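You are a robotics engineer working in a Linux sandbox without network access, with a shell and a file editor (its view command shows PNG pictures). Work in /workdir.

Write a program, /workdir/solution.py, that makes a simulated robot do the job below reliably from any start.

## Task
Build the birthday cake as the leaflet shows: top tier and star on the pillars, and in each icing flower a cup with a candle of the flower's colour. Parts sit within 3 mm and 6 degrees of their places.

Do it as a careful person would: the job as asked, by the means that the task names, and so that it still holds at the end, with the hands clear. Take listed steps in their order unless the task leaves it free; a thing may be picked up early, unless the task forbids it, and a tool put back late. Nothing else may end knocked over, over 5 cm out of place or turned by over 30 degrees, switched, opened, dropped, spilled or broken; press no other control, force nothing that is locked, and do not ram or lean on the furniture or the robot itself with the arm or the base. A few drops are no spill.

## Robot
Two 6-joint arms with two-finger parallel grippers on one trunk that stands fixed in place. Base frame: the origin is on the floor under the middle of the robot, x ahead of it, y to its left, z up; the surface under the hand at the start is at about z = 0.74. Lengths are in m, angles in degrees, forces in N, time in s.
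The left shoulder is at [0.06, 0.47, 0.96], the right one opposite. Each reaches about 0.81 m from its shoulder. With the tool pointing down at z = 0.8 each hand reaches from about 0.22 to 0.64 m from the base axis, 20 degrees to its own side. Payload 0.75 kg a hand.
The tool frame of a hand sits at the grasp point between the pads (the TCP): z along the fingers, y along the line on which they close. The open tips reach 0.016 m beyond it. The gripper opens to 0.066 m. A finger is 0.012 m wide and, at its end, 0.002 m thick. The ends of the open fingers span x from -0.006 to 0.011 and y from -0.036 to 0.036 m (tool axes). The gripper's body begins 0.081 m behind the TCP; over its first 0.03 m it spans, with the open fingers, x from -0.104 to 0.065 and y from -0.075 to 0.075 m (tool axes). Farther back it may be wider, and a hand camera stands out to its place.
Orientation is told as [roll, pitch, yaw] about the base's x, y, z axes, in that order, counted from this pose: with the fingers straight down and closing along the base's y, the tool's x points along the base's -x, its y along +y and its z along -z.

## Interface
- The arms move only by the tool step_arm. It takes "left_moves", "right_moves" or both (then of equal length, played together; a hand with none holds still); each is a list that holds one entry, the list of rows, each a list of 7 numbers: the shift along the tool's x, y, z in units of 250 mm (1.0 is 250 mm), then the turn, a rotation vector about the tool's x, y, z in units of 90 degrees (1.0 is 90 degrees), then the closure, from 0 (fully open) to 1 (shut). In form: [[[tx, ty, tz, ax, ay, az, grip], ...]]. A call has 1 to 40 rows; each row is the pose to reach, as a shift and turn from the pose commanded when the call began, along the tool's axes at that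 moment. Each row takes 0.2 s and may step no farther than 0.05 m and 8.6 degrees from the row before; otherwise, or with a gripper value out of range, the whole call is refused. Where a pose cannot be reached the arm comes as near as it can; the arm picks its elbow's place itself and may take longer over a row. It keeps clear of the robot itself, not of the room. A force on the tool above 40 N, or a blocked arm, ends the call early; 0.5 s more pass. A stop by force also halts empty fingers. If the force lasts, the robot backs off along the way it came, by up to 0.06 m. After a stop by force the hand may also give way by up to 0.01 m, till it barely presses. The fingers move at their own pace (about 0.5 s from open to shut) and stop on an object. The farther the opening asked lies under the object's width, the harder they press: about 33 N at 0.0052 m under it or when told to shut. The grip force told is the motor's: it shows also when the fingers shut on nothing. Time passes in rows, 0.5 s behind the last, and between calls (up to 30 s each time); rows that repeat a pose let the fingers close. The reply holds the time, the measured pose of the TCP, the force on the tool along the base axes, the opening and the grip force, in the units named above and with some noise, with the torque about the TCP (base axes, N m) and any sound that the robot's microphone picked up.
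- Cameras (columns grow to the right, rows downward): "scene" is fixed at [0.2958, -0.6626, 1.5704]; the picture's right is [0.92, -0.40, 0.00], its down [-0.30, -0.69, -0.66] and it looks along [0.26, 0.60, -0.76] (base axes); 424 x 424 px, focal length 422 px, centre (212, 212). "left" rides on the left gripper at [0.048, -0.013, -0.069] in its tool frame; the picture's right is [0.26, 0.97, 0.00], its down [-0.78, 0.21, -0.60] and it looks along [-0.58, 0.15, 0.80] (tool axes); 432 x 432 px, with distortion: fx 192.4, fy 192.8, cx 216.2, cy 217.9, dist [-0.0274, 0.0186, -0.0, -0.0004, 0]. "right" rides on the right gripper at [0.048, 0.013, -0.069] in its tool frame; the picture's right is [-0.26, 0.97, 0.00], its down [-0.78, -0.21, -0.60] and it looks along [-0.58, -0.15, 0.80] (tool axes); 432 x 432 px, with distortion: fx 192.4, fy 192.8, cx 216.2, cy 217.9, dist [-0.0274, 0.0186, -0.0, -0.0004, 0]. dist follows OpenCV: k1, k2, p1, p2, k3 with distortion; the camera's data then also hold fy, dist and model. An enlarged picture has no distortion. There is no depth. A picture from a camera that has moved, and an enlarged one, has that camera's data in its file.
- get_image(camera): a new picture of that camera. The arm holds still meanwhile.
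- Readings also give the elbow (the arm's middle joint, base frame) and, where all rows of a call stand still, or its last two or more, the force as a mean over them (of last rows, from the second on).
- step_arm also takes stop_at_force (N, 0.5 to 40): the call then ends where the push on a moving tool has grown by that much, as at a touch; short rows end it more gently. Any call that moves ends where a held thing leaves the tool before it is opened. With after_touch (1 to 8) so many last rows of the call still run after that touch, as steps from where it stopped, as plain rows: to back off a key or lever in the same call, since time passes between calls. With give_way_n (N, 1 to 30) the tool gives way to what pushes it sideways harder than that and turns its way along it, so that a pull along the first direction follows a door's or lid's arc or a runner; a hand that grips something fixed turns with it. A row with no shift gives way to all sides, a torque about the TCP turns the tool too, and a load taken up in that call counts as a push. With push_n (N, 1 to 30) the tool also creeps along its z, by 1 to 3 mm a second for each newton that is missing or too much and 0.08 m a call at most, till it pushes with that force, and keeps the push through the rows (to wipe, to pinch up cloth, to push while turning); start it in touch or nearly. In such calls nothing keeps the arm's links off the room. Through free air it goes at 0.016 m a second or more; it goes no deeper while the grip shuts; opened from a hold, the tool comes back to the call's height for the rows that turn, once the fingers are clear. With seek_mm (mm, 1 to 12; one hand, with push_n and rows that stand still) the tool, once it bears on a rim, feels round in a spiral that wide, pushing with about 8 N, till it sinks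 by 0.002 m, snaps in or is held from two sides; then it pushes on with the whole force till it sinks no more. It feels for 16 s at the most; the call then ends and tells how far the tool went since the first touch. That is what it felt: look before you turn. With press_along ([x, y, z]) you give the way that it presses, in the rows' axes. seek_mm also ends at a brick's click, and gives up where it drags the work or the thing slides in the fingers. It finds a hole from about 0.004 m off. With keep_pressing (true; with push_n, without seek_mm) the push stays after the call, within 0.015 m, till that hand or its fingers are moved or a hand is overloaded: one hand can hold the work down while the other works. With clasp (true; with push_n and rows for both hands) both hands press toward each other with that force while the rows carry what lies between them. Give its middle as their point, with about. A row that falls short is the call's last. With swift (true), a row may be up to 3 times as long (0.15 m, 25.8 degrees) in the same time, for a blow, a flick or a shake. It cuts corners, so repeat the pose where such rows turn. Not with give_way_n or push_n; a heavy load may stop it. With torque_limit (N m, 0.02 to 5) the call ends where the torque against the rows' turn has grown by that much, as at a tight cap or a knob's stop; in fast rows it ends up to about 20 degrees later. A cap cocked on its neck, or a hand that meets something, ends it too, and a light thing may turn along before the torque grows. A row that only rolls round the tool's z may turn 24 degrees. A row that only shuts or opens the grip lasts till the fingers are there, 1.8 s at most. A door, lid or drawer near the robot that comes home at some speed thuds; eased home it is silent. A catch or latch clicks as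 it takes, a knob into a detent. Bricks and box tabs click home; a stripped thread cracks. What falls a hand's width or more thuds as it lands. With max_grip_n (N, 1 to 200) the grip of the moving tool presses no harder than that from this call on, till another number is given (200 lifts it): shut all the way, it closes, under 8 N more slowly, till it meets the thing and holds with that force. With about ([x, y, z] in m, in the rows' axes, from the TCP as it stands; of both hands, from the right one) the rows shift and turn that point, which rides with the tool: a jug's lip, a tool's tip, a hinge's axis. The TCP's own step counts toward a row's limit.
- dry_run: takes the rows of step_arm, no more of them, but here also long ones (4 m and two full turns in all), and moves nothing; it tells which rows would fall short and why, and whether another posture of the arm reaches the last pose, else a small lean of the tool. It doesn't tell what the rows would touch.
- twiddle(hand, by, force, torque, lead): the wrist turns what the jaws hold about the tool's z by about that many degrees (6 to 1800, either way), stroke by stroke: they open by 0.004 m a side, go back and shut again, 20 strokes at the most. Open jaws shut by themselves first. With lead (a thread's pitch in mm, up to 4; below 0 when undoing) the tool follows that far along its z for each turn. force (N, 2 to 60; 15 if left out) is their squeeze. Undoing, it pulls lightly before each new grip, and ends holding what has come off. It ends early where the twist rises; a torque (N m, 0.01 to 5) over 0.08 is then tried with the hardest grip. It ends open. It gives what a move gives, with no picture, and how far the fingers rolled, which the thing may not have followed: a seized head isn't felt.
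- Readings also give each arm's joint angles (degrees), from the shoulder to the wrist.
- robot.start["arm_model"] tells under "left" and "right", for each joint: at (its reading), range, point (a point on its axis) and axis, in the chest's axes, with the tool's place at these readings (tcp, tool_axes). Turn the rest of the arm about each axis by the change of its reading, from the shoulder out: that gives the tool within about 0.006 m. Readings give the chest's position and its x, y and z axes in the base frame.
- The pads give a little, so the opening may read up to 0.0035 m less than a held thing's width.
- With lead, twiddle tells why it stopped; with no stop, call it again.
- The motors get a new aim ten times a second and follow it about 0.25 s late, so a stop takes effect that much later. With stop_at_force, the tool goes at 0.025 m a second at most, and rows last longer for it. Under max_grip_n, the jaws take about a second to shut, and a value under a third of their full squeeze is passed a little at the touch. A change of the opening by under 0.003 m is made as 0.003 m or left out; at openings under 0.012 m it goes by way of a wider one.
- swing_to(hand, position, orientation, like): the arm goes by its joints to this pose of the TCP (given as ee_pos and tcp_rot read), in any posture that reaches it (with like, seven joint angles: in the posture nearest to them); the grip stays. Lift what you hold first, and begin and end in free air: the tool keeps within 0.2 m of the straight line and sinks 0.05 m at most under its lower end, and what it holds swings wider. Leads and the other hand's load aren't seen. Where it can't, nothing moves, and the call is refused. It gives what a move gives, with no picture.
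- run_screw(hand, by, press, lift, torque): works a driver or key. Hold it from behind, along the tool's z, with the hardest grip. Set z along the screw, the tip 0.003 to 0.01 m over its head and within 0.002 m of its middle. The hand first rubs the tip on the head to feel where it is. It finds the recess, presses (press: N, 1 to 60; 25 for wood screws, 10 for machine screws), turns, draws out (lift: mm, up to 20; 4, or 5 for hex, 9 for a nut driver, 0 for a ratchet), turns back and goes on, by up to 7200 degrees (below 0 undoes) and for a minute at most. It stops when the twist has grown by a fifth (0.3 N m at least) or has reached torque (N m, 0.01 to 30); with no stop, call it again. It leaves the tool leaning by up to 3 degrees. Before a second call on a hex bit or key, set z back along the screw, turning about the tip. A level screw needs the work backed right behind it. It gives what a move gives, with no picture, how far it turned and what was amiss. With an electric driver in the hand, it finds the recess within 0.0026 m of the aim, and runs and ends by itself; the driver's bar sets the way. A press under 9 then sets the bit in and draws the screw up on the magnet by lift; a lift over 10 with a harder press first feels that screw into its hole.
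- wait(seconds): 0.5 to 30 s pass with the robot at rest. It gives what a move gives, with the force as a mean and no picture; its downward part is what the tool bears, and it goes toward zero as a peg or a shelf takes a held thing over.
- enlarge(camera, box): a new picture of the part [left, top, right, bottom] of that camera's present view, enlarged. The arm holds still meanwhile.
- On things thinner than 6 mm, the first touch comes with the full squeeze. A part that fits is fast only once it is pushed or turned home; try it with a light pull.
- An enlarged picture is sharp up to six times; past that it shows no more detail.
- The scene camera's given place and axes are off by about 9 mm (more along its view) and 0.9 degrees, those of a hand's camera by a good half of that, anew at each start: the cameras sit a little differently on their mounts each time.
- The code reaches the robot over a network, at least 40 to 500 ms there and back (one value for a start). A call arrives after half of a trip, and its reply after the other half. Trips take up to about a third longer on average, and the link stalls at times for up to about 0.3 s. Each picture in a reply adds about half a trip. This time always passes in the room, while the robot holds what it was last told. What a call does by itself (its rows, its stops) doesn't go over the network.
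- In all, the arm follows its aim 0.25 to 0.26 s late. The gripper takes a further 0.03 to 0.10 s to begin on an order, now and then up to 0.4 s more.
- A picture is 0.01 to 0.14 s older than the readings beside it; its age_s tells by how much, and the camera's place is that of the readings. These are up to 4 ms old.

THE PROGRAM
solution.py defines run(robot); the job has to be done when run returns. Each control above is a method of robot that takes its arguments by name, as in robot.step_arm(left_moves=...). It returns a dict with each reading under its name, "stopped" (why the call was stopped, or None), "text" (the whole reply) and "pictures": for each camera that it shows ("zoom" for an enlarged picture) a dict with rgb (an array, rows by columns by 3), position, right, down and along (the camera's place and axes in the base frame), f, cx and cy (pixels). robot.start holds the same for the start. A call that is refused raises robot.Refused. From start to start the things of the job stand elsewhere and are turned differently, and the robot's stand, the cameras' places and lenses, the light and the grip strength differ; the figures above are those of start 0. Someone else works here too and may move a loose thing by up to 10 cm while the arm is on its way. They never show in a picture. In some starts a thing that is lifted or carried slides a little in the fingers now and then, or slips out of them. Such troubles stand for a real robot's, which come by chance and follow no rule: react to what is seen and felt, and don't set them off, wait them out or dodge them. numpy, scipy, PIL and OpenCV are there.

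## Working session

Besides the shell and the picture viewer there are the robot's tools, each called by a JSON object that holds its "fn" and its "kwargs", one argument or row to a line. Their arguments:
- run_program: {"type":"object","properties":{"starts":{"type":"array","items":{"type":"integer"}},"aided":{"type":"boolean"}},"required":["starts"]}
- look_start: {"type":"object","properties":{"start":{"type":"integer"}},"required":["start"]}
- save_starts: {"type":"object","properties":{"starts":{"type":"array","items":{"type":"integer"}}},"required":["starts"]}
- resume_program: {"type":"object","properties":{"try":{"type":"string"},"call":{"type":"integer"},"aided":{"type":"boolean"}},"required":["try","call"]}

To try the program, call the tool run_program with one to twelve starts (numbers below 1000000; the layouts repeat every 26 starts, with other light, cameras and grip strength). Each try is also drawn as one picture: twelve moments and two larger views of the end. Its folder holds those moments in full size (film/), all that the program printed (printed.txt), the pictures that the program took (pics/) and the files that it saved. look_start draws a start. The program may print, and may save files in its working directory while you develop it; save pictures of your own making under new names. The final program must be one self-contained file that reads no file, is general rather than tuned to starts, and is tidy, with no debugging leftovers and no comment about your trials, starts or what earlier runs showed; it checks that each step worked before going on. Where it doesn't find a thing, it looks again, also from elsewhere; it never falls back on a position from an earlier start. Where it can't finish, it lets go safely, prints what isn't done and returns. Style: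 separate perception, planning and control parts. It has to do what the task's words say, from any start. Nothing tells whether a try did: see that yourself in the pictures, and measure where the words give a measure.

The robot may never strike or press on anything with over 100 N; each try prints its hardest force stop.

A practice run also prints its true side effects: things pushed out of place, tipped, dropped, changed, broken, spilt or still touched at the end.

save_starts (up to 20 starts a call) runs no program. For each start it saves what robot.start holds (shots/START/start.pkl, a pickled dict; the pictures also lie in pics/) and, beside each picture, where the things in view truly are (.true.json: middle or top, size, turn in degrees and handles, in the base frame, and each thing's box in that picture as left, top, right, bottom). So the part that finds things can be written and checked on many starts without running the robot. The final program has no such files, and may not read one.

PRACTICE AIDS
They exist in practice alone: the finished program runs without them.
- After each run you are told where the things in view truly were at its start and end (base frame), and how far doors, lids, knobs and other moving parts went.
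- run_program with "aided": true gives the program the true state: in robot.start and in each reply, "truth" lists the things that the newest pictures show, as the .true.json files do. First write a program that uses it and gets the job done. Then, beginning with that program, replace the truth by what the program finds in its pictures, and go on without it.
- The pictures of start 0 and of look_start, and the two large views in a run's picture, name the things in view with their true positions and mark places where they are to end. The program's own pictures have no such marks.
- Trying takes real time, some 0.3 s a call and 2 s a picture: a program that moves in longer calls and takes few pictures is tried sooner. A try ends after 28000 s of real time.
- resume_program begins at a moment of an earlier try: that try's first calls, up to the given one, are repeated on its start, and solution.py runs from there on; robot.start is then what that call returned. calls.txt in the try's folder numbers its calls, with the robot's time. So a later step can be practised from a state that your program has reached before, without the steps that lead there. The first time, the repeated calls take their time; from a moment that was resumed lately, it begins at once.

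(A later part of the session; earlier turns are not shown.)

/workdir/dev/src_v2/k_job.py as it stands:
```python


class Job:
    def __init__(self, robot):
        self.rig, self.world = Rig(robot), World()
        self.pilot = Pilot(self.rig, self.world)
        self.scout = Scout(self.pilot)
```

```bash
cd /workdir; sed -n 200,400p src/g_moves.py; cat src/h_control.py
```

```text
    def holds(self, arm, part):
        """The ways in which an arm holds a part, or can take it just to pass it on."""
        if arm.load is part:
            yield Transfer(arm, part, arm.grip, inverse(arm.hold))
        for grip in part.kind.other_grips if part in self.world.loose else ():
            taking = self.taking(arm, part, grip)
            for index in taking.assortment(self.limit):
                yield Transfer(arm, part, grip, grip.grasps[index], cost=taking.cost[index])

    def receptions(self, arm, places):
        """For each grip, rows of its grasps by which an arm could put a part in, and their costs."""
        for grip in places[0].kind.grips:
            costs = np.full(len(grip.grasps), np.inf)
            for putting in (self.putting(arm, place, grip) for place in places):
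                for index in putting.assortment(self.limit):
                    costs[index[0]] = min(costs[index[0]], putting.cost[index] + grip.cost)
            if np.isfinite(costs).any():
                yield grip, grip.grasps[np.isfinite(costs)], costs[np.isfinite(costs), None]

    def handover(self, places, part):
        """A good way to pass a part through the air to an arm that can put it in, or None."""
        offers = []
        for giver, taker in itertools.permutations(self.arms):
            for grip, grasps, costs in self.receptions(taker, places):
                for offer in self.holds(giver, part):
                    spare = hand_room(grasps[:, ::3], hand_things(offer.grasp, offer.grip.opening), grip.opening, 6 * MM, 3)
                    total = costs + np.where(spare > 2 * MM, (1 - spare / (6 * MM)) ** 2, np.inf)
                    best = np.unravel_index(total.argmin(), total.shape)
                    offer.cost += total[best]
                    offer.sequel = Transfer(taker, part, grip, grasps[:, ::3][best])
                    offers.append(offer)
        offers = sorted((offer for offer in offers if offer.cost < self.limit), key=lambda offer: offer.cost)
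        return first_answer(self.meeting(offer) for offer in offers[:12])

    def meeting(self, giving):
        """The transfer with a goal in the air at which both arms are at ease and have room, or None."""
        taking, obstacles = giving.sequel, self.world.around([giving.part])
        x, y, z, heading, tilt, spin = combinations(
            (0.34, 0.42, 0.5), (-0.06, 0.0, 0.06), (0.96, 1.03), np.arange(-150, 151, 25) * DEG,
            np.arange(25, 86, 15) * DEG, np.arange(0, 360, 20) * DEG)
        poses = shift(np.c_[x, y, z]) @ tool_attitude(heading, tilt, spin) @ inverse(giving.grasp)
        give, take = (Stations.from_behind(own.arm, poses[:, None] @ own.grasp, obstacles, own.grip.opening, -4 * MM)
                      for own in (giving, taking))
        for stations in (give, take):
            stations.cost += (1 + stations.paths[..., 0, 2, 2]) ** 2 / 2
        for _ in range(8):
            if not (found := cheapest(give, take, self.limit)):
                return None
            index = found[1]
            giver = arm_things(giving.arm, give.q[index][0], giving.grip.width)
            if room(taking.arm, take.q[index], giver, taking.grip.opening).min() > 1.5 * MM:
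                giving.goal = poses[index[0]]
                return giving
            give.cost[index] = np.inf
        return None

    def receiving(self, giver, taker, places):
        """The best way for an arm to take a part from the other hand, with little turning, or None."""
        part, offers = giver.load, []
        obstacles = (self.world.around() + arm_things(giver, giver.q, giver.opening)
                     + hand_things(giver.tool, giver.grip.opening))
        for grip, grasps, costs in self.receptions(taker, places):
            stations = Stations.from_behind(taker, part.pose @ grasps, obstacles, grip.opening, self.slack)
            stations.cost += costs + 5 * np.nan_to_num(travel_time(stations.q[..., -1, :], taker.q))
            if index := stations.best(self.limit + 1):
                offers.append(Transfer(taker, part, grip, grasps[index], cost=stations.cost[index]))
        return min(offers, key=lambda offer: offer.cost, default=None)

    def wishes(self, arm, places):
        """Grips, each with a row of its grasps, by which an arm could put in a part that it finds laid down."""
        kind = places[0].kind
        for place, grip in itertools.product(places, kind.grips[::-1]):
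            lean = lean_of(TOOL_DOWN @ steepest(kind.stances[0][None], grip.grasps))
            extra = np.where(lean < 47 * DEG, 0.5 * lean, np.inf)
            if index := self.putting(arm, place, grip).best(self.limit / 2, extra):
                yield grip, index[0]

    def relay(self, part, taker=None, wanted=None, row=None):
        """The best way to lay a part elsewhere: for an arm to take it by a wanted grip, if one is given."""
        kind, obstacles, best, limit = part.kind, self.world.around([part]), None, self.limit + 1.5
        grips = [(arm, grip) for arm in self.arms for grip in kind.grips + kind.other_grips
                 if self.taking(arm, part, grip).best(self.limit)]
        if not grips:
            return None
        poses = laying_poses(self.world, part)
        if taker:
            tools = steepest(poses, wanted.grasps[[row]])[0]
            afterwards = Stations.from_above(taker, GRAZE @ tools, obstacles, wanted.opening, kind.rise, self.slack)
            givers = np.min([length(poses[:, :3, 3] - arm.kinematics.shoulder) for arm, _ in grips], axis=0)
            afterwards.check(afterwards.cost + np.maximum(0, givers - 0.6) * 10, 200)
            costs = np.where(afterwards.checked, afterwards.cost, np.inf)
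        else:
            costs = np.where(poses[:, 2, 3] > BOARD_TOP - 2 * MM, 0.0, np.inf)
        poses, costs = poses[costs < self.limit / 2], costs[costs < self.limit / 2]
        for arm, grip in grips if len(poses) else ():
            tools = steepest(poses, grip.grasps)
            laying = Stations.from_above(arm, GRAZE @ GRAZE @ tools, obstacles, grip.opening, kind.rise)
            laying.cost += costs
            if found := cheapest(self.taking(arm, part, grip), laying, limit):
                limit, one, other = found
                goal = tools[other] @ inverse(grip.grasps[one])
                best = Transfer(arm, part, grip, grip.grasps[one], goal, None, limit)
        return best

    def onward(self, arm, places, planned=None):
        """The best way on for a held part: to one of the places, with little turning of the hand."""
        part, offers = arm.load, []
        for place in places:
            seat, symmetry = self.world.seat(place), part.kind.symmetry
            turns = SIDES[::len(SIDES) // symmetry] if symmetry else SIDES
            first = 0 if symmetry else yaw_of(part.pose if planned is None else planned) - yaw_of(seat)
            goals = seat @ turn(Z, first + turns)
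            stations = Stations.from_above(arm, goals @ inverse(arm.hold), self.world.around(),
                                           arm.grip.opening, part.kind.rise, self.slack)
            away = np.nan_to_num(travel_time(stations.q[:, -1], arm.q))
            if index := stations.best(self.limit, 4 * np.minimum(away, 0.1) + 0.3 * away):
                offers.append(Transfer(arm, part, arm.grip, None, goals[index], place, stations.cost[index]))
        return min(offers, key=lambda offer: offer.cost, default=None)

    def setting_down(self, arm):
        """The best way to lay a held part down anywhere, from as low as the hand can go."""
        part = arm.load
        grasps = turn(Z, SIDES[::18] if part.name == "star" else SIDES) @ inverse(arm.hold)
        tools = steepest(laying_poses(self.world, part), grasps[None])[0]
        for drop in (0.002, 0.01, 0.025):
            stations = Stations.from_above(arm, shift(drop * Z) @ tools, self.world.around(),
                                           arm.grip.opening, part.kind.rise, self.slack)
            if index := stations.best(self.limit):
                goal = shift((drop - 0.002) * Z) @ tools[index] @ arm.hold
                return Transfer(arm, part, arm.grip, None, goal, None, stations.cost[index])
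        return None

    def clear_cake(self):
        """A transfer that takes a part out of the cake's way, or None."""
        return first_answer(self.relay(part) for part in self.world.loose
                     if self.nearness(part) and part.centre[2] < BOARD_TOP and not part.was_laid)

    # ---- Pushes

    def push(self, target, longest):
        """The push that brings the cake nearest to a point, or None."""
        here, others = self.world.cake.pose[:3, 3] * [1, 1, 0], self.world.fixtures + self.world.loose
        distances = np.arange(0, longest + MM, 0.01)
        ways = apply(turn(Z, np.arange(0, 360, 10) * DEG), np.outer(distances, X))
        spare = clearance(others, (here + ways)[:, :, None] + circle(FOIL_RADIUS, (TABLE_Z + 6 * MM) * Z)).min(2)
        free = np.minimum.accumulate(spare >= np.minimum(spare[:, :1] - 0.5 * MM, 4 * MM + 0.1 * distances), 1)
        gains = free * (length(target[:2] - here[:2]) - length(target[:2] - (here + ways)[..., :2]))
        for heading in np.argsort(-gains.max(1))[:(gains.max(1) > 4 * MM).sum()]:
            way = ways[heading, gains[heading].argmax()]
            offers = [(stations.cost[index], Push(stations.arm, stations.paths[index][0], way))
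                      for stations in (self.pushing(arm, way) for arm in self.arms)
                      if (index := stations.best(self.limit))]
            if offers:
                return min(offers, key=lambda offer: offer[0])[1]
        return None

    def pushing(self, arm, way):
        """Stations at which the shut fingertips push the cake's foil along a way."""
        cake, ahead = self.world.cake.pose, unit(way)
        veer, tilt, spin = combinations(
            np.arange(-75, 76, 15) * DEG, np.arange(25, 61, 5) * DEG, np.arange(4) * 90 * DEG)
        touch = cake[:3, 3] * [1, 1, 0] - ahead * (FOIL_RADIUS + 2 * MM) + (TABLE_Z + 6 * MM) * Z
        tools = shift(touch) @ tool_attitude(bearing(way) + veer, tilt, spin) @ shift(-FINGERTIP)
        back, up, none = -PUSH_GAP * ahead, PUSH_RISE * Z, np.zeros(3)
        offsets, scenes = [], []
        for moved, aside in ((none, none), (way / 2, none), (way, none), (none, back), (none, back + up), (way, back + up)):
            offsets.append(moved + aside)
            scenes.append([Thing("icing", ICING, thing.pose) if thing.name == "cake" and not aside.any() else thing
                           for thing in self.world.around(cake=shift(moved) @ cake)])
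        stations = Stations(arm, shift(np.array(offsets)) @ tools[:, None], scenes, 1 * MM)
        stations.cost = np.nan_to_num(awkwardness(stations.q).max(-1), nan=np.inf, posinf=np.inf) + 0.2 * veer ** 2
        return stations


def easiest(arms, world, question):
    """The first answer to a question from planners that put up with more and more."""
    for limit, slack in ((2.2, 0.0), (3.5, 1.5 * MM), (7.0, 3.5 * MM)):
        if answer := question(Planner(arms, world, limit, slack)):
            return answer
    raise Trouble("no move was found that has room")


# ======================================================================================
# Control: the arms with their soft, sticking joints, and their cameras
# ======================================================================================

class Lost(Trouble):
    """A part is not where it was, in the fingers or on the table."""

    def __init__(self, part, message):
        super().__init__(f"a {part.name} {message}")
        self.part = part


class Arm:
    """What is known of one arm: its readings, what it was last told, and what it holds."""

    def __init__(self, hand, readings):
        self.hand, self.kinematics = hand, Kinematics(hand)
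        self.home = np.array([-10 if hand == "left" else 10, -15, 92, 0, 88, 0]) * DEG
        self.q, self.closure, self.squeeze = None, 0.0, 200
        self.load, self.hold = None, None    # a held part, and its pose in the tool frame
        self.grip = None                     # how it is held
        self.camera_offsets = []             # of the camera's told place from the readings
        self.lens = readings["pictures"][hand]
        self.update(readings)
        self.guess_command()

    def update(self, readings):
        told = Rotation.from_euler("xyz", readings[f"{self.hand}_tcp_rot"], degrees=True).as_matrix()
        tool = make_pose(told, readings[f"{self.hand}_ee_pos"]) @ TOOL_DOWN
        self.q = self.kinematics.read(readings[f"{self.hand}_joint angles"], tool)
        self.opening = readings[f"{self.hand}_opening"]

    def guess_command(self):
        """After a stop the command is not known exactly; the next journey sets it anew."""
        self.command = self.kinematics.nominal(self.q - self.kinematics.friction(self.q).mean(0))
        self.sure, self.band_errors = False, np.zeros((2, 6))

    @property
    def tool(self):
        return self.kinematics.tool(self.q)

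    @property
    def eye(self):
        return apply(self.tool, self.kinematics.eye()[:3, 3])

    @property
    def aim(self):
        return self.kinematics.nominal_joints(self.command)

    def postures(self, tools):
        """Joint readings for tool poses, even a little outside the working ranges."""
        q = self.kinematics.nominal_joints(inverse(self.kinematics.base()) @ np.array(tools))
        if np.isnan(q).any():
            raise Trouble(f"the {self.hand} arm cannot reach so far")
        return q - self.kinematics.errors[:6]

    def band(self, q):
        return [edge + error for edge, error in zip(self.kinematics.friction(q), self.band_errors)]

    def learn_band(self, moved):
        """A joint that has just moved rests at the trailing edge of its friction band."""
        off, (low, high) = self.q - self.aim, self.band(self.q)
        trailing = [(moved > 0.08 * DEG) & (2 * off < low + high), (moved < -0.08 * DEG) & (2 * off > low + high)]
        trust = np.where([off < low, off > high], 0.8, 0.4 * np.array(trailing))
        self.band_errors = np.clip(self.band_errors + trust * (off - [low, high]), -1.5 * DEG, 1.5 * DEG)
        if np.abs(moved).max() > 8 * DEG:
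            self.band_errors *= 0.3

    def aims_for(self, postures):
        """Aims that draw the joints through the postures in spite of weight and friction."""
        postures = np.vstack([self.q, postures])
        low, high = self.band(postures)
        shares = [np.clip((self.q - self.aim - low[0]) / (high[0] - low[0]), 0, 1)]
        for step in np.diff(postures, axis=0):
            shares.append(np.clip(shares[-1] - step / (0.1 * DEG), 0, 1))
        return (postures - low - np.array(shares) * (high - low))[1:]

    def command_for(self, point, goal):
        """The command, shifted but not turned, that brings a point of the tool towards a goal."""
        probes = np.vstack([np.zeros(3), np.eye(3) * MM])
        aims = self.kinematics.nominal_joints(shift(probes) @ self.command)
        places = apply(self.kinematics.tool(self.q + np.vstack([np.zeros(6), np.eye(6) * 1e-4])), point)
        by_shift, by_joint = (aims[1:] - aims[0]).T / MM, (places[1:] - places[0]).T / 1e-4
        off, (low, high), step = self.q - aims[0], self.band(self.q), np.zeros(3)
        for _ in range(30):
            pulled = off - by_shift @ step
            moved = np.clip(pulled, np.minimum(low, off), np.maximum(high, off)) - pulled
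            step += 0.6 * (goal - places[0] - by_joint @ moved)
        if not np.isfinite(step).all():
            raise Trouble(f"the {self.hand} arm is at the end of its reach")
        return shift(step) @ self.command

    def true_camera(self, told):
        """The true pose of the camera for the pose that a picture is told with."""
        return self.kinematics.tool(self.joints_at(told)) @ self.kinematics.eye()

    def joints_at(self, told):
        offset = np.median(self.camera_offsets, axis=0)
        return self.kinematics.nominal_joints(shift(-offset) @ told @ inverse(self.kinematics.mount))


def told_pose(picture):
    axes = np.array([picture["right"], picture["down"], picture["along"]]).T
    return make_pose(Rotation.from_matrix(axes).as_matrix(), picture["position"])


class Rig:
    """Moves the arms and takes their pictures."""

    def __init__(self, robot):
        self.robot = robot
        self.arms = [Arm(hand, robot.start) for hand in HANDS]
        self.moves = 0

    def other(self, arm):
        return self.arms[arm is self.arms[0]]

    def call(self, name, **arguments):
        try:
            reply = getattr(self.robot, name)(**arguments)
        except self.robot.Refused as refusal:
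            raise Trouble(f"{name} was refused: {refusal}") from None
        if "left_ee_pos" in reply:
            self.moves += 1
            for arm in self.arms:
                arm.update(reply)
                if arm.load:
                    arm.load.pose = arm.tool @ arm.hold
        return reply

    def play(self, commands, **options):
        """Sends rows of commanded poses, given for one arm or, equally many, for both."""
        for first in range(0, len(next(iter(commands.values()))), 40):
            moves, before = {}, {arm: arm.q for arm in commands}
            for arm, poses in commands.items():
                poses = np.array(poses[first:first + 40])
                steps = difference(inverse(arm.command) @ poses, np.eye(4)) / np.repeat([0.25, np.pi / 2], 3)
                moves[f"{arm.hand}_moves"] = [np.c_[steps, [arm.closure] * len(steps)].tolist()]
            reply = self.call("step_arm", **moves, **options)
            for arm, poses in commands.items():
                arm.command = poses[first:first + 40][-1]
                arm.learn_band(arm.q - before[arm])
                if reply["stopped"]:
                    arm.guess_command()
            for arm in self.arms:
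                if arm.load and not arm.grip.is_met_at(arm.opening, 0.3):
                    part, arm.load = arm.load, None
                    raise Lost(part, "slipped out of the fingers")
            if reply["stopped"]:
                raise Trouble(f"the arm was stopped: {reply['stopped']}")

    def rows(self, arm, postures, pace):
        """Commanded poses that lead through the postures at a pace (metres a row)."""
        aims = np.vstack([arm.aim, arm.aims_for(postures)])
        aims = np.vstack([np.linspace(a, b, 4, endpoint=False) for a, b in zip(aims, aims[1:])] + [aims[-1]])
        poses = arm.kinematics.nominal(aims)
        steps = difference(poses[1:], poses[:-1])
        effort = np.max([length(steps[:, :3]) / pace, length(steps[:, 3:]) / (8 * DEG),
                         np.abs(np.diff(aims, axis=0)).max(1) / (12 * DEG)], axis=0)
        effort = np.r_[0, np.cumsum(effort + 1e-9)]
        at = np.linspace(0, effort[-1], int(effort[-1]) + 2)[1:]
        return list(arm.kinematics.nominal(np.stack([np.interp(at, effort, a) for a in aims.T], -1)))

    def travel(self, arm, waypoints):
        """Goes through free air, evenly by the joints from each posture to the next."""
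        self.resume(arm)
        for goal in waypoints:
            self.play({arm: self.rows(arm, np.linspace(arm.q, goal, 12)[1:], 0.045)})

    def resume(self, arm):
        """Makes the command known again by naming a pose where the arm stands."""
        if not arm.sure:
            aim = arm.q - arm.kinematics.friction(arm.q).mean(0)
            pose = arm.kinematics.nominal(aim)
            angles = Rotation.from_matrix((pose @ TOOL_DOWN)[:3, :3]).as_euler("xyz", degrees=True)
            self.call("swing_to", hand=arm.hand, position=pose[:3, 3].tolist(), orientation=angles.tolist(),
                      like=np.insert(np.degrees(aim * arm.kinematics.signs), 2, 0).tolist())
            arm.command, arm.sure = pose, True

    def line(self, arm, goal, pace=0.012):
        """Moves the tool straight to a pose."""
        start = arm.tool
        way = difference(goal, start)
        shares = np.linspace(0, 1, int(length(way[:3]) / 0.004) + 3)[1:]
        self.play({arm: self.rows(arm, arm.postures([nudged(start, way * s) for s in shares]), pace)})

    def lift(self, arm, height, pace=0.012):
        self.line(arm, shift(height * Z) @ arm.tool, pace)

    def creep(self, arm, point, goal, step):
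        """One fine step of a point of the tool, steering sideways for a goal; returns where it is then."""
        here = apply(arm.tool, point)
        aside = goal - here - (goal - here) @ unit(step) * unit(step)
        way = arm.command_for(point, here + step + 0.6 * aside)[:3, 3] - arm.command[:3, 3]
        count = int(length(way) / 0.006) + 1
        self.play({arm: [shift(way * (n + 1) / count) @ arm.command for n in range(count)]})
        return apply(arm.tool, point)

    def feed(self, arm, point, goal, stride, ahead=-Z, lag_limit=4 * MM):
        """Feeds a point of the tool ahead to a goal, steering sideways; returns the way that is left.

        The joints never turn back. A tool that falls behind is bearing on something, and ends it.
        """
        left, lag = (goal - apply(arm.tool, point)) @ ahead, 0.0
        for _ in range(40):
            if left < 0.6 * MM or lag > lag_limit:
                break
            step, before = min(left, np.clip(left / 2, 2 * MM, stride)), left
            here = self.creep(arm, point, goal, step * ahead)
            left = (goal - here) @ ahead
            lag = max(0.0, lag + step - 1.3 * (before - left))
            LOG('   down', (here - goal) / MM, lag / MM)
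        return left

    def approach(self, arm, point, goal, ahead=-Z):
        """Comes up to a tool pose along a direction; returns the way that is left."""
        way = (goal - arm.tool)[:3, 3] @ ahead
        for gone in (0.007, 0.014):
            self.line(arm, shift((gone - way) * ahead) @ goal)
        return self.feed(arm, point, apply(goal, point), 0.01, ahead)

    def aim_at(self, arm, point, mouth):
        """Steers a point of the tool down to just over the mouth of a hole; returns whether it got there."""
        for _ in range(40):
            off = apply(arm.tool, point) - mouth
            LOG('   centre', off / MM)
            if off[2] < 3.2 * MM and length(off[:2]) < 0.8 * MM:
                return True
            if off[2] < 1.5 * MM:
                self.lift(arm, 8 * MM)
            else:
                self.creep(arm, point, mouth, -Z * np.clip(0.4 * (off[2] - 2 * MM), 0.5 * MM, 2 * MM))
        return False

    def open(self, arm, opening):
        arm.load, arm.closure = None, float(np.clip(1 - opening / FULL_OPENING, 0, 1))
        self.play({arm: [arm.command] * 2})

    def shut(self, arm, squeeze=200):
        options = {"max_grip_n": squeeze} if squeeze != arm.squeeze else {}
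        arm.closure, arm.squeeze = 1.0, squeeze
        self.play({arm: [arm.command] * 2}, **options)

    def picture(self, arm, target=None, radius=0.0):
        """A view from an arm's camera: the whole of it, or enlarged round a ball."""
        if target is None:
            picture = self.call("get_image", camera=arm.hand)["pictures"][arm.hand]
        else:
            whole = View(arm.lens, arm.tool @ arm.kinematics.eye())
            pixels = whole.project(target + radius * np.vstack([whole.pose[:3, :2].T, -whole.pose[:3, :2].T]))
            half = np.clip(np.ptp(pixels, axis=0).max() / 2, 36, whole.size.min() / 2)
            middle = np.clip(pixels.mean(0), half, whole.size - half)
            box = np.rint(np.r_[middle - half, middle + half]).astype(int).tolist()
            picture = self.call("enlarge", camera=arm.hand, box=box)["pictures"]["zoom"]
        told = told_pose(picture)
        arm.camera_offsets.append(told[:3, 3] - (arm.kinematics.nominal(arm.q) @ arm.kinematics.mount)[:3, 3])
        hands = [thing for a in self.arms for thing in arm_things(a, a.q, a.opening)]
        view = View(picture, arm.true_camera(told), (arm.hand, self.moves), hands)
        view.told = told
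        return view
```

```bash
cd /workdir; cat src/i_scout.py
```

```text
# ======================================================================================
# The job: getting about, and looking for things
# ======================================================================================

class CakeMoved(Trouble):
    """The cake is not where it was."""


class Pilot:
    """Leads the arms through the free room."""

    def __init__(self, rig, world):
        self.rig, self.world = rig, world

    def obstacles(self, arm):
        return self.world.around() + self.world.unseen + arm_things(self.rig.other(arm))

    def go(self, arm, goal):
        """Goes to a posture; the other arm makes way if it has to."""
        if np.abs(goal - arm.q).max() > 1 * DEG:
            try:
                way = route(arm, goal, self.obstacles(arm))
            except Trouble:
                other = self.rig.other(arm)
                self.rig.travel(other, route(other, other.home, self.obstacles(other)))
                way = route(arm, goal, self.obstacles(arm))
            self.rig.travel(arm, way)

    def go_home(self, arm):
        self.go(arm, arm.home)

    @contextlib.contextmanager
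    def keeping_high(self):
        """Keeps the hands above all that may lie on the table unseen."""
        low_things = Thing("low things", LOW_THINGS, np.eye(4))
        for arm in self.rig.arms:
            if room(arm, arm.q, [low_things]) < 0:
                self.go_home(arm)
        self.world.unseen.append(low_things)
        try:
            yield
        finally:
            self.world.unseen.remove(low_things)

    def hover(self, arm, tool, height):
        """Goes to a height over a tool pose, ready for fine work."""
        arm.guess_command()
        self.go(arm, arm.postures(shift(height * Z) @ tool))
        self.rig.resume(arm)

    def face(self, arm, target, distances):
        """Brings the camera to look steeply down at a point."""
        q, eyes = viewpoints(arm, target, distances)
        cost = travel_time(q, arm.q) + 2 * np.maximum(0, 0.8 - unit(eyes - target)[:, 2])
        for best in first_with_room(arm, q, cost, self.obstacles(arm)):
            return self.go(arm, q[best])
        raise Trouble(f"the {arm.hand} camera cannot be brought to look there")

    def watch(self, arm, points, steepness, other_eyes=(), distances=(0.15, 0.19, 0.24)):
        """Brings the camera to where points show well, and not as they do from other eyes."""
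        scenery = self.world.things() + arm_things(self.rig.other(arm))[:3]
        self.go(arm, best_viewpoint(arm, points, distances, steepness, self.obstacles(arm), scenery, other_eyes))

    def nearest_arm(self, point):
        """The arm on the side of a point; the other one is sent out of its way."""
        arm = min(self.rig.arms, key=lambda arm: length(arm.kinematics.shoulder - point))
        self.make_way(arm, point)
        return arm

    def make_way(self, arm, point):
        if length(self.rig.other(arm).tool[:3, 3] - point) < 0.35:
            self.go_home(self.rig.other(arm))


SURVEY_DISTANCES = [(0.26, 0.33), (0.21, 0.26), (0.3, 0.38), (0.18, 0.22), (0.24, 0.3), (0.2, 0.34)]


class Scout:
    """Finds the things on the table, and finds them again."""

    def __init__(self, pilot):
        self.pilot, self.rig, self.world = pilot, pilot.rig, pilot.world

    def calibrate(self):
        """Finds the cake, and learns the errors of both arms by looking at it from all sides."""
        pilot, cake, (left, right) = self.pilot, self.world.cake, self.rig.arms
        calibration = Calibration(self.rig.arms)
        for arm in self.rig.arms:
            self.rig.open(arm, FULL_OPENING)
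            pilot.go_home(arm)
        self.search_cake(right, calibration)
        self.world.unseen.append(Thing("backdrop", BACKDROP, shift(X * cake.pose[0, 3])))
        for arm, wanted in ((right, 9), (left, 10), (right, 1)):
            got = 0
            for _ in range(3):
                for q in varied_viewpoints(arm, cake.pose[:3, 3], pilot.obstacles(arm), wanted - got):
                    pilot.go(arm, q)
                    view = self.rig.picture(arm, cake.pose[:3, 3], 0.11)
                    got += self.take_sighting(arm, calibration, view, cake.pose[:3, 3], 0.06)
                if got >= 0.8 * wanted:
                    break
                self.search_cake(arm, calibration)
            else:
                raise Trouble(f"the {arm.hand} arm could not be calibrated")
            LOG('calibrated', arm.hand, got, len(calibration.cakes))
            pilot.go_home(arm)
        self.world.cake_home = cake.pose[:3, 3].copy()

    def search_cake(self, arm, calibration):
        for x, y in ((0.42, -0.1), (0.54, -0.08), (0.45, 0.08), (0.45, -0.28), (0.32, 0.0), (0.62, 0.1)):
            target = np.array([x, y, CAKE_TOP])
            self.pilot.face(arm, target, (0.3, 0.36))
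            if self.take_sighting(arm, calibration, self.rig.picture(arm), target, 0.25):
                return
        raise Trouble("the cake was not found")

    def take_sighting(self, arm, calibration, view, around, spread):
        cake = self.world.cake
        match, rough = cake_by_colour([view], around, spread)
        guess = sight_cake(view, facing_like(rough, cake.pose)) if match > 0.35 else None
        if guess:
            earlier = sum(sighting[0] is arm for sighting in calibration.sightings)
            allowed = max(0.012, 0.05 - 0.01 * earlier)
            moved = cake.pose is None or length(guess.thing.pose[:3, 3] - cake.pose[:3, 3]) > allowed
            calibration.add(arm, view, guess, moved)
            cake.pose = calibration.solve()
        return guess is not None

    def overview(self, middle, spread, distances, count):
        """Views from above of a square of the table."""
        middle, views = np.r_[middle[:2], BOARD_TOP], []
        arm = self.pilot.nearest_arm(middle)
        for q in covering_viewpoints(arm, middle, spread, distances, self.pilot.obstacles(arm), count):
            self.pilot.go(arm, q)
            views.append(self.rig.picture(arm))
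        LOG('overview', *views)
        return views

    def survey(self, distances, fallen):
        """Looks over the table on both sides of the cake, and examines what may be a missing part."""
        world, views = self.world, []
        for side in (1, -1):
            views += self.overview(world.cake.pose[:3, 3] + 0.32 * side * Y, 0.24, distances, 5)
        if not world.named("board"):
            world.fixtures += find_fixtures(views, world.cake)
            LOG('fixtures', *[f.name for f in world.fixtures[1:]])
        if world.named("leaflet"):
            world.unseen = [thing for thing in world.unseen if thing.name != "backdrop"]
        for step in sorted(world.steps, key=lambda step: -step[0].kind.shape.radius):
            if world.missing(step[0]) > 0:
                self.gather(step[0], views, (0.15, -0.75), (0.9, 0.75), fallen)

    def gather(self, place, views, low, high, fallen=False):
        """Examines what looks like a missing part for a place, till none is missing."""
        misses = 0
        for vote, point in candidates(views, self.world, place.name, place.colour, low, high, fallen):
            if self.world.missing(place) <= 0 or misses == 4:
                break
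            if clearance(self.world.loose, point) > 2 * MM:
                part = self.examine(place.name, point)
                LOG('examined', place, float(vote), point / MM, part and part.colour, part is not None)
                if part:
                    self.world.loose.append(part)
                misses += part is None

    def examine(self, name, point, spread=0.012):
        """The part that close views from several sides show at a point, or None."""
        kind, world, views = KINDS[name], self.world, []
        arm = self.pilot.nearest_arm(point)
        for steepness in (0.8, 0.7, 0.55, 0.7):
            try:
                self.pilot.watch(arm, point[None] + 5 * MM * Z, steepness, [view.eye for view in views[-2:]])
            except Trouble:
                return None
            views.append(self.rig.picture(arm, point, kind.shape.radius + spread))
            if len(views) > 1:
                guess = fit_part(name, resting_poses(world, kind, point), views[-3:], world.things(), spread)
                part, middle = guess.thing, apply(guess.thing.pose, kind.middle)
                LOG('  fit', guess)
                if guess.score > 0.68 and length((middle - point)[:2]) < 1.5 * spread:
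                    LOG('examine', *views, extra=[part])
                    part.colour = colour_of(part, views) if name == "candle" else None
                    return part if clearance(world.loose, part.centre) > 2 * MM else None
                if guess.score < 0.4:
                    break
                point = middle
        LOG('examine', *views, extra=[part])
        return None

    def locate_cake(self, arm):
        """Finds the cake again, with all that sits on it, after it has been moved."""
        world, views = self.world, []
        for distances, spread in (((0.2, 0.25), 0.03), ((0.28, 0.34), 0.14), ((0.28, 0.34), 0.2), ((0.2, 0.25), 0.2)):
            expected = world.cake.pose
            self.pilot.watch(arm, apply(expected, FLOWERS), 0.85, [view.eye for view in views[-1:]], distances)
            views.append(self.rig.picture(arm, expected[:3, 3], 0.09 + spread))
            match, rough = cake_by_colour(views[-2:], expected[:3, 3], spread)
            if match > 0.3:
                world.move_cake(facing_like(rough, expected))
                for tolerance in (4 * MM, 1.5 * MM):
                    guess = Guess(world.cake, (4, 4, 0.3), (0.05, 0.05, 4), pivot=world.cake.pose[:3, 3])
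                    self.refit([guess], views[-1:], tolerance)
                LOG('cake', float(match), guess, difference(world.cake.pose, expected), views[-1])
                if guess.score > 0.5 and guess.seen > 80:
                    return
                world.move_cake(expected)
        raise Trouble("the cake was not found")

    def refit(self, guesses, views, tolerance):
        """Refines guesses; seated parts that are not among them go along with the cake."""
        world, before = self.world, self.world.cake.pose
        refine(guesses, views, world.things() + [arm.load for arm in self.rig.arms if arm.load], tolerance)
        for part in set(world.seated()) - {guess.thing for guess in guesses}:
            part.pose = world.cake.pose @ inverse(before) @ part.pose

    def confirm(self, arm, part):
        """Checks that a loose part is still where it was seen, and corrects its pose."""
        view = self.rig.picture(arm, part.centre, part.shape.radius + 8 * MM)
        guess = fit_again(part, [view], self.world.around([part]))
        LOG('confirm', guess, difference(guess.thing.pose, part.pose), view)
        if guess.seen > 20 and guess.score < 0.55:
            raise Lost(part, "is no longer where it was")
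        part.pose = guess.thing.pose

    def measure(self, part, place, guess_for):
        """Measures with both cameras a part and the place for it; guess_for sets up the part's guess."""
        world = self.world
        middle = (part.centre + world.seat(place)[:3, 3]) / 2
        views = [self.rig.picture(arm, middle, max(0.055, part.shape.radius + 0.015)) for arm in self.rig.arms]
        guess = guess_for(views)
        bases = [Guess(world.cake, (1, 1, 0.3), (0.05, 0.05, 0.5), pivot=world.cake.pose[:3, 3])]
        if place.support:
            bases.append(Guess(place.support.part, (1, 1, 0.5), 0.5))
        self.refit([guess] + bases, views, 1.2 * MM)
        LOG('measure', *[x for g in [guess] + bases for x in (g, g.departure())], *views)
        if sum(base.seen for base in bases) > 40 and all(base.score < 0.35 for base in bases):
            raise CakeMoved("the cake is no longer where it was")
        return guess

    def measure_held(self, arm, place):
        part = arm.load

        def guess_for(views):
            part.pose = fit_held(part, arm.tool, views, self.world.things()).thing.pose
            return Guess(part, (2, 0.7, 2), (1.5, 4, 1.5), arm.tool[:3, :3], apply(arm.tool, PADS))

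        guess = self.measure(part, place, guess_for)
        LOG('slid', difference(part.pose, arm.tool @ arm.hold))
        if guess.score < 0.4:
            raise Trouble(f"the {part.name} does not show well in the fingers")
        arm.hold = inverse(arm.tool) @ part.pose

    def measure_offered(self, giver, taker):
        """Measures a part in one hand, and then its place as the other hand's camera has it."""
        part = giver.load
        views = [self.rig.picture(arm, part.centre, part.shape.radius + 0.015) for arm in (giver, taker)]
        held = fit_held(part, giver.tool, views, [], (0.05 * DEG, 1 * DEG))
        seen = best_fit([Guess(Part(part.name, held.thing.pose), 2, 1)], views[1:], [], tolerance=2.5 * MM)
        LOG('offered', held, difference(held.thing.pose, part.pose), seen, seen.departure(), *views)
        if seen.score < 0.4:
            raise Trouble(f"the {part.name} does not show well in the fingers")
        part.pose, giver.hold = seen.thing.pose, inverse(giver.tool) @ seen.thing.pose

    def check_seat(self, place):
        """Sees that a place's part sits as it should; if not, it counts as loose or lost."""
        part, expected = place.part, place.part.pose
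        for look in range(3):
            part.pose = expected
            if look:
                self.surround(apply(expected, part.kind.middle))
            guess = self.measure(part, place, lambda views: Guess(part, 2, 3))
            if guess.score > 0.45 and self.world.is_seated(place):
                return
        place.part = None
        if guess.score < 0.6:
            raise Lost(part, "is not seen in its place")
        self.world.loose.append(part)
        raise Trouble(f"the {place} does not sit right")

    def surround(self, point):
        """Brings both cameras to look at a point from new sides."""
        eyes = [arm.eye for arm in self.rig.arms]
        for arm in self.rig.arms:
            self.pilot.watch(arm, point[None], 0.6, eyes[-2:])
            eyes.append(arm.eye)

    def inspect(self):
        """Looks over the finished cake, and sees that the star and the candles are still in place."""
        world, views = self.world, []
        for _ in range(2):
            self.surround(world.cake.pose[:3, 3] + 0.06 * Z)
            views += [self.rig.picture(arm, world.cake.pose[:3, 3] + 0.05 * Z, 0.1) for arm in self.rig.arms]
        self.refit([Guess(world.cake, (2, 2, 0.3), (0.05, 0.05, 2), pivot=world.cake.pose[:3, 3])], views, 2 * MM)
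        for place in world.places:
            guess = Guess(Part(place.name, place.part.pose), 2, 3)
            refine([guess], views, world.around([place.part]), 2 * MM)
            LOG('inspect', place, guess, difference(guess.thing.pose, world.seat(place))[:3] / MM, float(lean_of(guess.thing.pose) / DEG))
            if place.name in ("star", "candle") and guess.score < 0.4:
                self.check_seat(place)
        LOG('inspected', *views)

    def search(self, part):
        """Looks for a part that was lost: where it was last, round about, and all over the table."""
        world, point = self.world, apply(part.pose, part.kind.middle)
        place = next(place for place in world.places if (place.name, place.colour) == (part.name, part.colour))
        if point[2] < BOARD_TOP + 0.04 and (found := self.examine(part.name, point)):
            world.loose.append(found)
        for spread, distances in ((0.13, (0.18, 0.22)), (0.25, (0.24, 0.3))):
            if world.missing(place) > 0:
                views = self.overview(point, spread, distances, 4)
                self.gather(place, views, point[:2] - 1.3 * spread, point[:2] + 1.3 * spread, True)
```

```bash
cd /workdir; cat src/j_handling.py src/k_job.py
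```

```text
# ======================================================================================
# The job: handling the parts and the cake
# ======================================================================================

class Handler:
    """Takes the parts, puts them in or lays them down, and pushes the cake."""

    def __init__(self, scout):
        self.scout, self.pilot, self.rig, self.world = scout, scout.pilot, scout.rig, scout.world

    def take(self, transfer):
        """Takes a loose part, and lifts it."""
        rig, arm, part, grip = self.rig, transfer.arm, transfer.part, transfer.grip
        self.pilot.make_way(arm, part.centre)
        rig.open(arm, grip.opening)
        self.pilot.hover(arm, on_its_rest(part) @ transfer.grasp, part.kind.rise)
        self.scout.confirm(arm, part)
        if not self.seize(transfer, -Z):
            self.world.failures.append(part.pose @ transfer.grasp)
            self.let_go(arm, grip.opening, part.kind.rise)
            raise Lost(part, "could not be taken")
        self.world.loose.remove(part)
        rig.lift(arm, part.kind.rise, 0.008)

    def seize(self, transfer, ahead):
        """Brings the open fingers round a part and shuts them; returns whether they hold it."""
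        arm, part, goal = transfer.arm, transfer.part, transfer.part.pose @ transfer.grasp
        if self.rig.approach(arm, PADS, goal, ahead) > 4 * MM:
            LOG('blocked', part.name, difference(arm.tool, goal))
            return False
        self.rig.shut(arm, part.kind.squeeze)
        LOG('gripped', part.name, difference(arm.tool, goal), arm.opening)
        if transfer.grip.is_met_at(arm.opening):
            within_pads = difference(inverse(arm.tool) @ goal, np.eye(4)) * [1, 0, 1, 0, 1, 0]
            arm.load, arm.grip, arm.hold = part, transfer.grip, twist(within_pads) @ inverse(transfer.grasp)
        return arm.load is part

    def hand_over(self, giving, places):
        """Passes the held part to the other hand, in the air."""
        rig, giver, part = self.rig, giving.arm, giving.part
        taking = self.meet(giving, places)
        taker = taking.arm
        rig.open(taker, taking.grip.opening)
        taken = self.seize(taking, (part.pose @ taking.grasp)[:3, 2])
        leaving = giver if taken else taker
        rig.open(leaving, (giving if taken else taking).grip.opening)
        rig.line(leaving, leaving.tool @ STAND_OFF)
        self.pilot.go_home(leaving)
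        if not taken:
            raise Trouble(f"the {part.name} could not be handed over")

    def meet(self, giving, places):
        """Brings the empty hand before the part in the other one; returns how it is to take it."""
        giver, part, taking, taker = giving.arm, giving.part, giving.sequel, giving.sequel.arm
        self.pilot.go_home(taker)
        self.rig.open(taker, taking.grip.opening)
        self.pilot.hover(giver, giving.goal @ inverse(giver.hold), 0.0)
        for _ in range(3):
            self.pilot.hover(taker, part.pose @ taking.grasp @ STAND_OFF, 0.0)
            self.scout.measure_offered(giver, taker)
            taking = easiest(self.rig.arms, self.world, lambda planner: planner.receiving(giver, taker, places))
            change = difference(part.pose @ taking.grasp @ STAND_OFF, taker.tool)
            LOG('meet', change, float(taking.cost))
            if length(change[:3]) < 12 * MM and length(change[3:]) < 12 * DEG:
                return taking
        raise Trouble(f"the hands could not be brought together at the {part.name}")

    def let_go(self, arm, opening, rise):
        self.rig.open(arm, opening)
        self.rig.lift(arm, rise)

    def lay(self, transfer):
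        """Lays the held part down, and sees where it has come to rest."""
        arm, part = transfer.arm, transfer.part
        tool = shift(1 * MM * Z) @ transfer.goal @ inverse(arm.hold)
        self.pilot.make_way(arm, tool[:3, 3])
        self.pilot.hover(arm, tool, part.kind.rise)
        self.rig.approach(arm, PADS, tool)
        LOG('laid', difference(arm.tool, tool))
        part.pose = shift((transfer.goal - part.pose)[2, 3] * Z) @ part.pose
        part.was_laid, arm.load = True, None
        self.world.loose.append(part)
        self.let_go(arm, arm.grip.opening, part.kind.rise)
        self.scout.confirm(arm, part)

    def put(self, transfer):
        """Puts the held part in its place, and sees that it sits."""
        arm, part, place = transfer.arm, transfer.part, transfer.place
        turned = self.align(transfer)
        if not self.insert(arm, place, turned):
            self.rig.line(arm, shift(part.kind.rise * Z) @ self.world.seat(place) @ turned @ inverse(arm.hold))
            raise Trouble(f"the {place} did not go in")
        part.pose, place.part = self.world.seat(place) @ turned, part
        self.let_go(arm, arm.grip.opening, part.kind.rise)
        self.scout.check_seat(place)

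    def align(self, transfer):
        """Brings the held part over its place, seen by both cameras; returns its turn in the place."""
        arm, part, place, rise = transfer.arm, transfer.part, transfer.place, transfer.part.kind.rise
        for _ in range(3):
            turned = turn(Z, yaw_of(transfer.goal) - yaw_of(self.world.cake.pose))
            self.pilot.hover(arm, transfer.goal @ inverse(arm.hold), rise)
            seat = transfer.goal[:3, 3]
            shown = [part.centre + 0.3 * part.shape.radius * Z] if part.name in ("plate", "tier") else [
                seat + (part.kind.depth + part.shape.corners[:, 2].min()) * Z + height * Z for height in (0.005, 0.015, 0.03)]
            self.pilot.watch(self.rig.other(arm), np.array(shown), 0.5, [arm.eye], (0.17, 0.21, 0.26, 0.32))
            self.scout.measure_held(arm, place)
            planned = self.world.seat(place) @ turned
            transfer = easiest(self.rig.arms, self.world, lambda planner: planner.onward(arm, [place], planned))
            change = difference(shift(rise * Z) @ transfer.goal, part.pose)
            if length(change[:3]) < 10 * MM and length(change[3:]) < 8 * DEG:
                return turn(Z, yaw_of(transfer.goal) - yaw_of(self.world.cake.pose))
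        raise Trouble(f"the {part.name} could not be brought over its place")

    def insert(self, arm, place, turned):
        """Feeds the held part down into its place; returns whether it went in."""
        rig, part, depth = self.rig, arm.load, place.kind.depth

        def over_seat(height):
            return shift(height * Z) @ self.world.seat(place) @ turned

        for gap in (0.013, 0.009):
            rig.line(arm, over_seat(depth + gap) @ inverse(arm.hold))
        self.scout.measure_held(arm, place)
        LOG('aligned', difference(part.pose, over_seat(depth + gap)))
        if lean_of(part.pose) > 4 * DEG:
            return False
        tip = part.shape.corners[:, 2].min() * Z
        point = apply(arm.hold, tip)
        if not rig.aim_at(arm, point, apply(over_seat(depth), tip)):
            return False
        left = rig.feed(arm, point, apply(over_seat(-1 * MM), tip), 0.004) - 1 * MM
        LOG('in', left / MM, difference(part.pose, over_seat(0)))
        return left < 0.45 * depth

    def push(self, push):
        """Slides the cake by its foil, and sees where it has got to."""
        rig, arm, ahead, cake = self.rig, push.arm, unit(push.way), self.world.cake
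        back = shift(-PUSH_GAP * ahead)
        self.pilot.go_home(rig.other(arm))
        rig.shut(arm)
        self.pilot.hover(arm, back @ push.tool, PUSH_RISE)
        if rig.approach(arm, FINGERTIP, back @ push.tool) < 3 * MM:
            left = rig.feed(arm, FINGERTIP, apply(push.tool, FINGERTIP) + push.way, 0.01, ahead, 0.02)
            self.world.move_cake(shift(ahead * max(0.0, length(push.way) - left - 2 * MM)) @ cake.pose)
            rig.line(arm, back @ arm.tool)
        rig.lift(arm, PUSH_RISE)
        rig.open(arm, FULL_OPENING)
        self.scout.locate_cake(arm)


class Job:
    """Builds the cake move by move, and gets over setbacks."""

    STEPS, SETBACKS = 160, 45

    def __init__(self, robot):
        self.rig, self.world = Rig(robot), World()
        self.pilot = Pilot(self.rig, self.world)
        self.scout = Scout(self.pilot)
        self.handler = Handler(self.scout)
        self.setbacks, self.tries_with_load, self.surveys = 0, 0, 0
        self.cake_in_doubt, self.inspected = False, False

    def build(self):
        for _ in range(self.STEPS):
            try:
                if self.setbacks > self.SETBACKS or not self.advance():
                    return
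            except Trouble as trouble:
                self.note(trouble)

    def note(self, trouble):
        print(f"Setback: {trouble}.")
        LOG('SETBACK', str(trouble))
        self.setbacks += 1
        self.cake_in_doubt |= isinstance(trouble, CakeMoved)
        if isinstance(trouble, Lost):
            self.world.loose = [part for part in self.world.loose if part is not trouble.part]
            self.world.lost.append(trouble.part)

    def advance(self):
        """Does the next thing that is due; returns False if there is none."""
        world, places = self.world, self.world.open_places()
        holder = next((arm for arm in self.rig.arms if arm.load), None)
        if world.cake_home is None:
            with self.pilot.keeping_high():
                self.scout.calibrate()
        elif self.cake_in_doubt:
            self.follow_cake(holder)
        elif holder:
            self.carry_out(self.way_on(holder, places))
        elif world.lost:
            with self.pilot.keeping_high():
                self.scout.search(world.lost.pop())
        elif places and not world.parts_for(places[0]):
            if self.surveys == len(SURVEY_DISTANCES):
                return False
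            self.surveys += 1
            with self.pilot.keeping_high():
                self.scout.survey(SURVEY_DISTANCES[self.surveys - 1], fallen=self.surveys > 1)
            CHECKPOINT('surveyed')
        elif places:
            self.carry_out(self.plan(lambda planner: planner.next_move(places)))
        elif length(world.cake.pose[:3, 3] - world.cake_home) > 0.02:
            self.carry_out(self.plan(lambda planner: planner.push(world.cake_home, 0.09)))
        elif not self.inspected:
            self.scout.inspect()
            self.inspected = True
        else:
            return False
        return True

    def plan(self, question):
        return easiest(self.rig.arms, self.world, question)

    def way_on(self, arm, places):
        """What to do with a part that is in a hand: put it in, pass it to the other hand, or lay it down."""
        places = [place for place in places if (place.name, place.colour) == (arm.load.name, arm.load.colour)]
        self.tries_with_load += 1
        if self.tries_with_load < 4:
            with contextlib.suppress(Trouble):
                return self.plan(lambda planner: planner.onward(arm, places) or planner.handover(places, arm.load))
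        return self.plan(lambda planner: planner.setting_down(arm))

    def carry_out(self, move):
        CHECKPOINT('move')
        if isinstance(move, Push):
            LOG('PUSH', move.arm.hand, move.way / MM)
            return self.handler.push(move)
        LOG('TRANSFER', move.arm.hand, move.part.name, move.part.centre / MM, move.place or ('HAND' if move.sequel else 'LAY'), move.goal[:3, 3] / MM, float(move.cost), (move.part.kind.grips + move.part.kind.other_grips).index(move.grip))
        if not move.arm.load:
            self.tries_with_load = 0 if move.sequel else 1
            self.handler.take(move)
        if move.place:
            self.handler.put(move)
        elif move.sequel:
            self.handler.hand_over(move, self.world.open_places())
        else:
            self.handler.lay(move)

    def follow_cake(self, holder):
        """Finds a cake that someone else has moved; it may stay where they put it."""
        world, before = self.world, self.world.cake.pose[:3, 3].copy()
        self.cake_in_doubt = False
        if holder:
            self.pilot.go_home(holder)
        self.scout.locate_cake(self.rig.other(holder) if holder else self.pilot.nearest_arm(before))
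        if length(world.cake.pose[:3, 3] - before) > 0.02:
            world.cake_home = world.cake.pose[:3, 3].copy()

    def finish(self):
        """Lays down what is still held, takes the hands clear, and tells what is not done."""
        for arm in self.rig.arms:
            with contextlib.suppress(Trouble):
                if arm.load:
                    self.handler.lay(self.plan(lambda planner: planner.setting_down(arm)))
            with contextlib.suppress(Trouble):
                self.pilot.go_home(arm)
        undone = [str(place) for place in self.world.places if not place.part]
        print(f"Not done: {', '.join(undone)}." if undone else "The cake is built.")


def run(robot):
    job = Job(robot)
    job.build()
    job.finish()
```

```bash
cd /workdir/dev; cat sb.sh; ./sb.sh 030; cat t37.py; cat t35.py; cat t32.py | head -60
```

```text
#!/bin/bash
# setbacks of a run batch, grouped
for d in /workdir/runs/$1_start${2:-*}; do echo "== ${d##*start}: $(grep -a SETBACK $d/full.txt | sed 's/.*[^0-9]\([0-9]*\) SETBACK/\1/; s/ SETBACK//; s/\(.\{70\}\).*/\1/' | awk '{n=$1; $1=""; if($0==p){c++} else {if(p!="")printf "%s%s%s;", f,p,(c>1?" x"c:""); p=$0;f=n;c=1}} END{printf "%s%s%s", f,p,(c>1?" x"c:"")}')"; done
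== 41: 197 the pillar did not go in x2;392 the cup did not go in x2;830 a candle could not be taken x4;1021 the blue candle did not go in
== 42: 507 the cup does not show well in the fingers x2;945 a candle could not be taken x2
== 43: 454 the cup did not go in x4;854 the tier did not go in;941 the pink candle did not go in;1038 the blue candle did not go in;1074 a candle could not be taken;1093 no free way for the left arm x6
== 44: 459 the cup does not show well in the fingers x5;915 the star did not go in;998 the cake is no longer where it was;1002 no free way for the left arm x2;1015 a candle is no longer where it was;1035 no free way for the left arm x3;1102 a candle could not be taken x2;1312 no free way for the right arm x31
== 45: 417 the cup did not go in;605 the cup does not show well in the fingers;661 the cup could not be handed over;747 the arm was stopped: stopped in row 4 (left hand): the force on th;978 no free way for the left arm x3;991 a candle is no longer where it was;1011 no free way for the left arm;1119 no move was found that has room;1134 a candle is no longer where it was;1164 no move was found that has room;1256 a candle is not seen in its place
== 53: 240 the pillar did not go in x4;375 a pillar is no longer where it was
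== 54: 289 the pillar did not go in;369 a cup could not be taken;431 the cup does not show well in the fingers;545 the arm was stopped: stopped in row 1 (left hand): the force on th;568 the cup does not show well in the fingers;745 the cake is no longer where it was x12;953 the arm was stopped: stopped in row 8 (left hand): the force on th;970 the cake is no longer where it was;975 the arm was stopped: stopped in row 3 (left hand): the force on th;1023 the tier does not show well in the fingers;1176 the pink candle did not go in
== 57: 454 the cup does not show well in the fingers x11;634 no move was found that has room x35
from t35 import *
for s,c in ((43,1093),(44,1002),(44,1035),(44,1312),(45,978),(45,1011)):
    job,r,rep=state(30,s,c); W=job.world
    print('==',s,c)
    for a in job.rig.arms:
        b=job.rig.other(a)
        print(a.hand,a.tool[:3,3],np.round(a.q/DEG),a.load and a.load.name,a.opening,a.kinematics.allows(a.q),[(t.name,int(1000*x[0])) for t in W.around()+arm_things(b) if (x:=room(a,a.q,[t],None,.1))[0]<.015])
from lib import *
def state(run,start,call):
    d=rdir(run,start); r=rec(d); n0,_,blob=[m for m in r['marks'] if m[1]=='move' and m[0]<=call][-1]; job=loads(blob)
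    rep=[l['reply'] for l in r['log'][:call] if 'left_ee_pos' in l.get('reply',{})][-1]
    for a in job.rig.arms: a.update(rep)
    return job,r,rep
if __name__=='__main__':
  for s,c in ((41,828),(41,913),(41,932),(41,950),(42,943),(42,963),(43,1072),(44,1100),(44,1119),(54,367)):
    job,r,rep=state(30,s,c); a=job.rig.arms[0]; T=a.tool; W=job.world
    part=min(W.loose,key=lambda p:length(p.centre-T[:3,3])); loc=inverse(T)@part.pose
    pts=np.vstack([apply(t.pose,t.shape.corners) for t in hand_things(T,a.opening)]); near=sorted((clearance([t],pts,.1).min(),t.name) for t in W.around([part]))[:2]
    print(s,c,'tilt',round(np.degrees(np.arccos(-T[2,2]))),'xup',round(T[2,0],2),'top in tool',apply(loc,.06*Z)*1000,'open',a.opening,[(round(x*1000),n) for x,n in near],rep['left_force'])
from lib import *
def cases(run,tag):
    for d in sorted(glob.glob(f'/workdir/runs/{run:03d}_start*')):
        r=rec(d); M=[(n,loads(b)) for n,t,b in r['marks'] if t=='view']; M=[(n,m) for n,m in M if m[0]==tag]
        for (n,(_,v1,th)),(_,(_,v2,_)) in zip(M[::2],M[1::2]):
            yield int(d.split('start')[1]),n,[unslim(v1,d),unslim(v2,d)],th
def tool_of(view,index):
    return [t for t in view.occluders if t.name=='palm'][index].pose
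if __name__=='__main__':
    ims=[];lab=[]
    for s,n,V,th in cases(30,'offered'):
        if (s,n) in ((44,459),(45,462),(45,523),(54,493),(44,761),(45,692)):
            for v in V: v.rgb=bright(v.rgb,.8); ims.append(overlay(v,[th[-1]],[])); lab.append(f'{s} {n}')
    sheet(ims,'/workdir/pics/o.png',4,380,lab)
```

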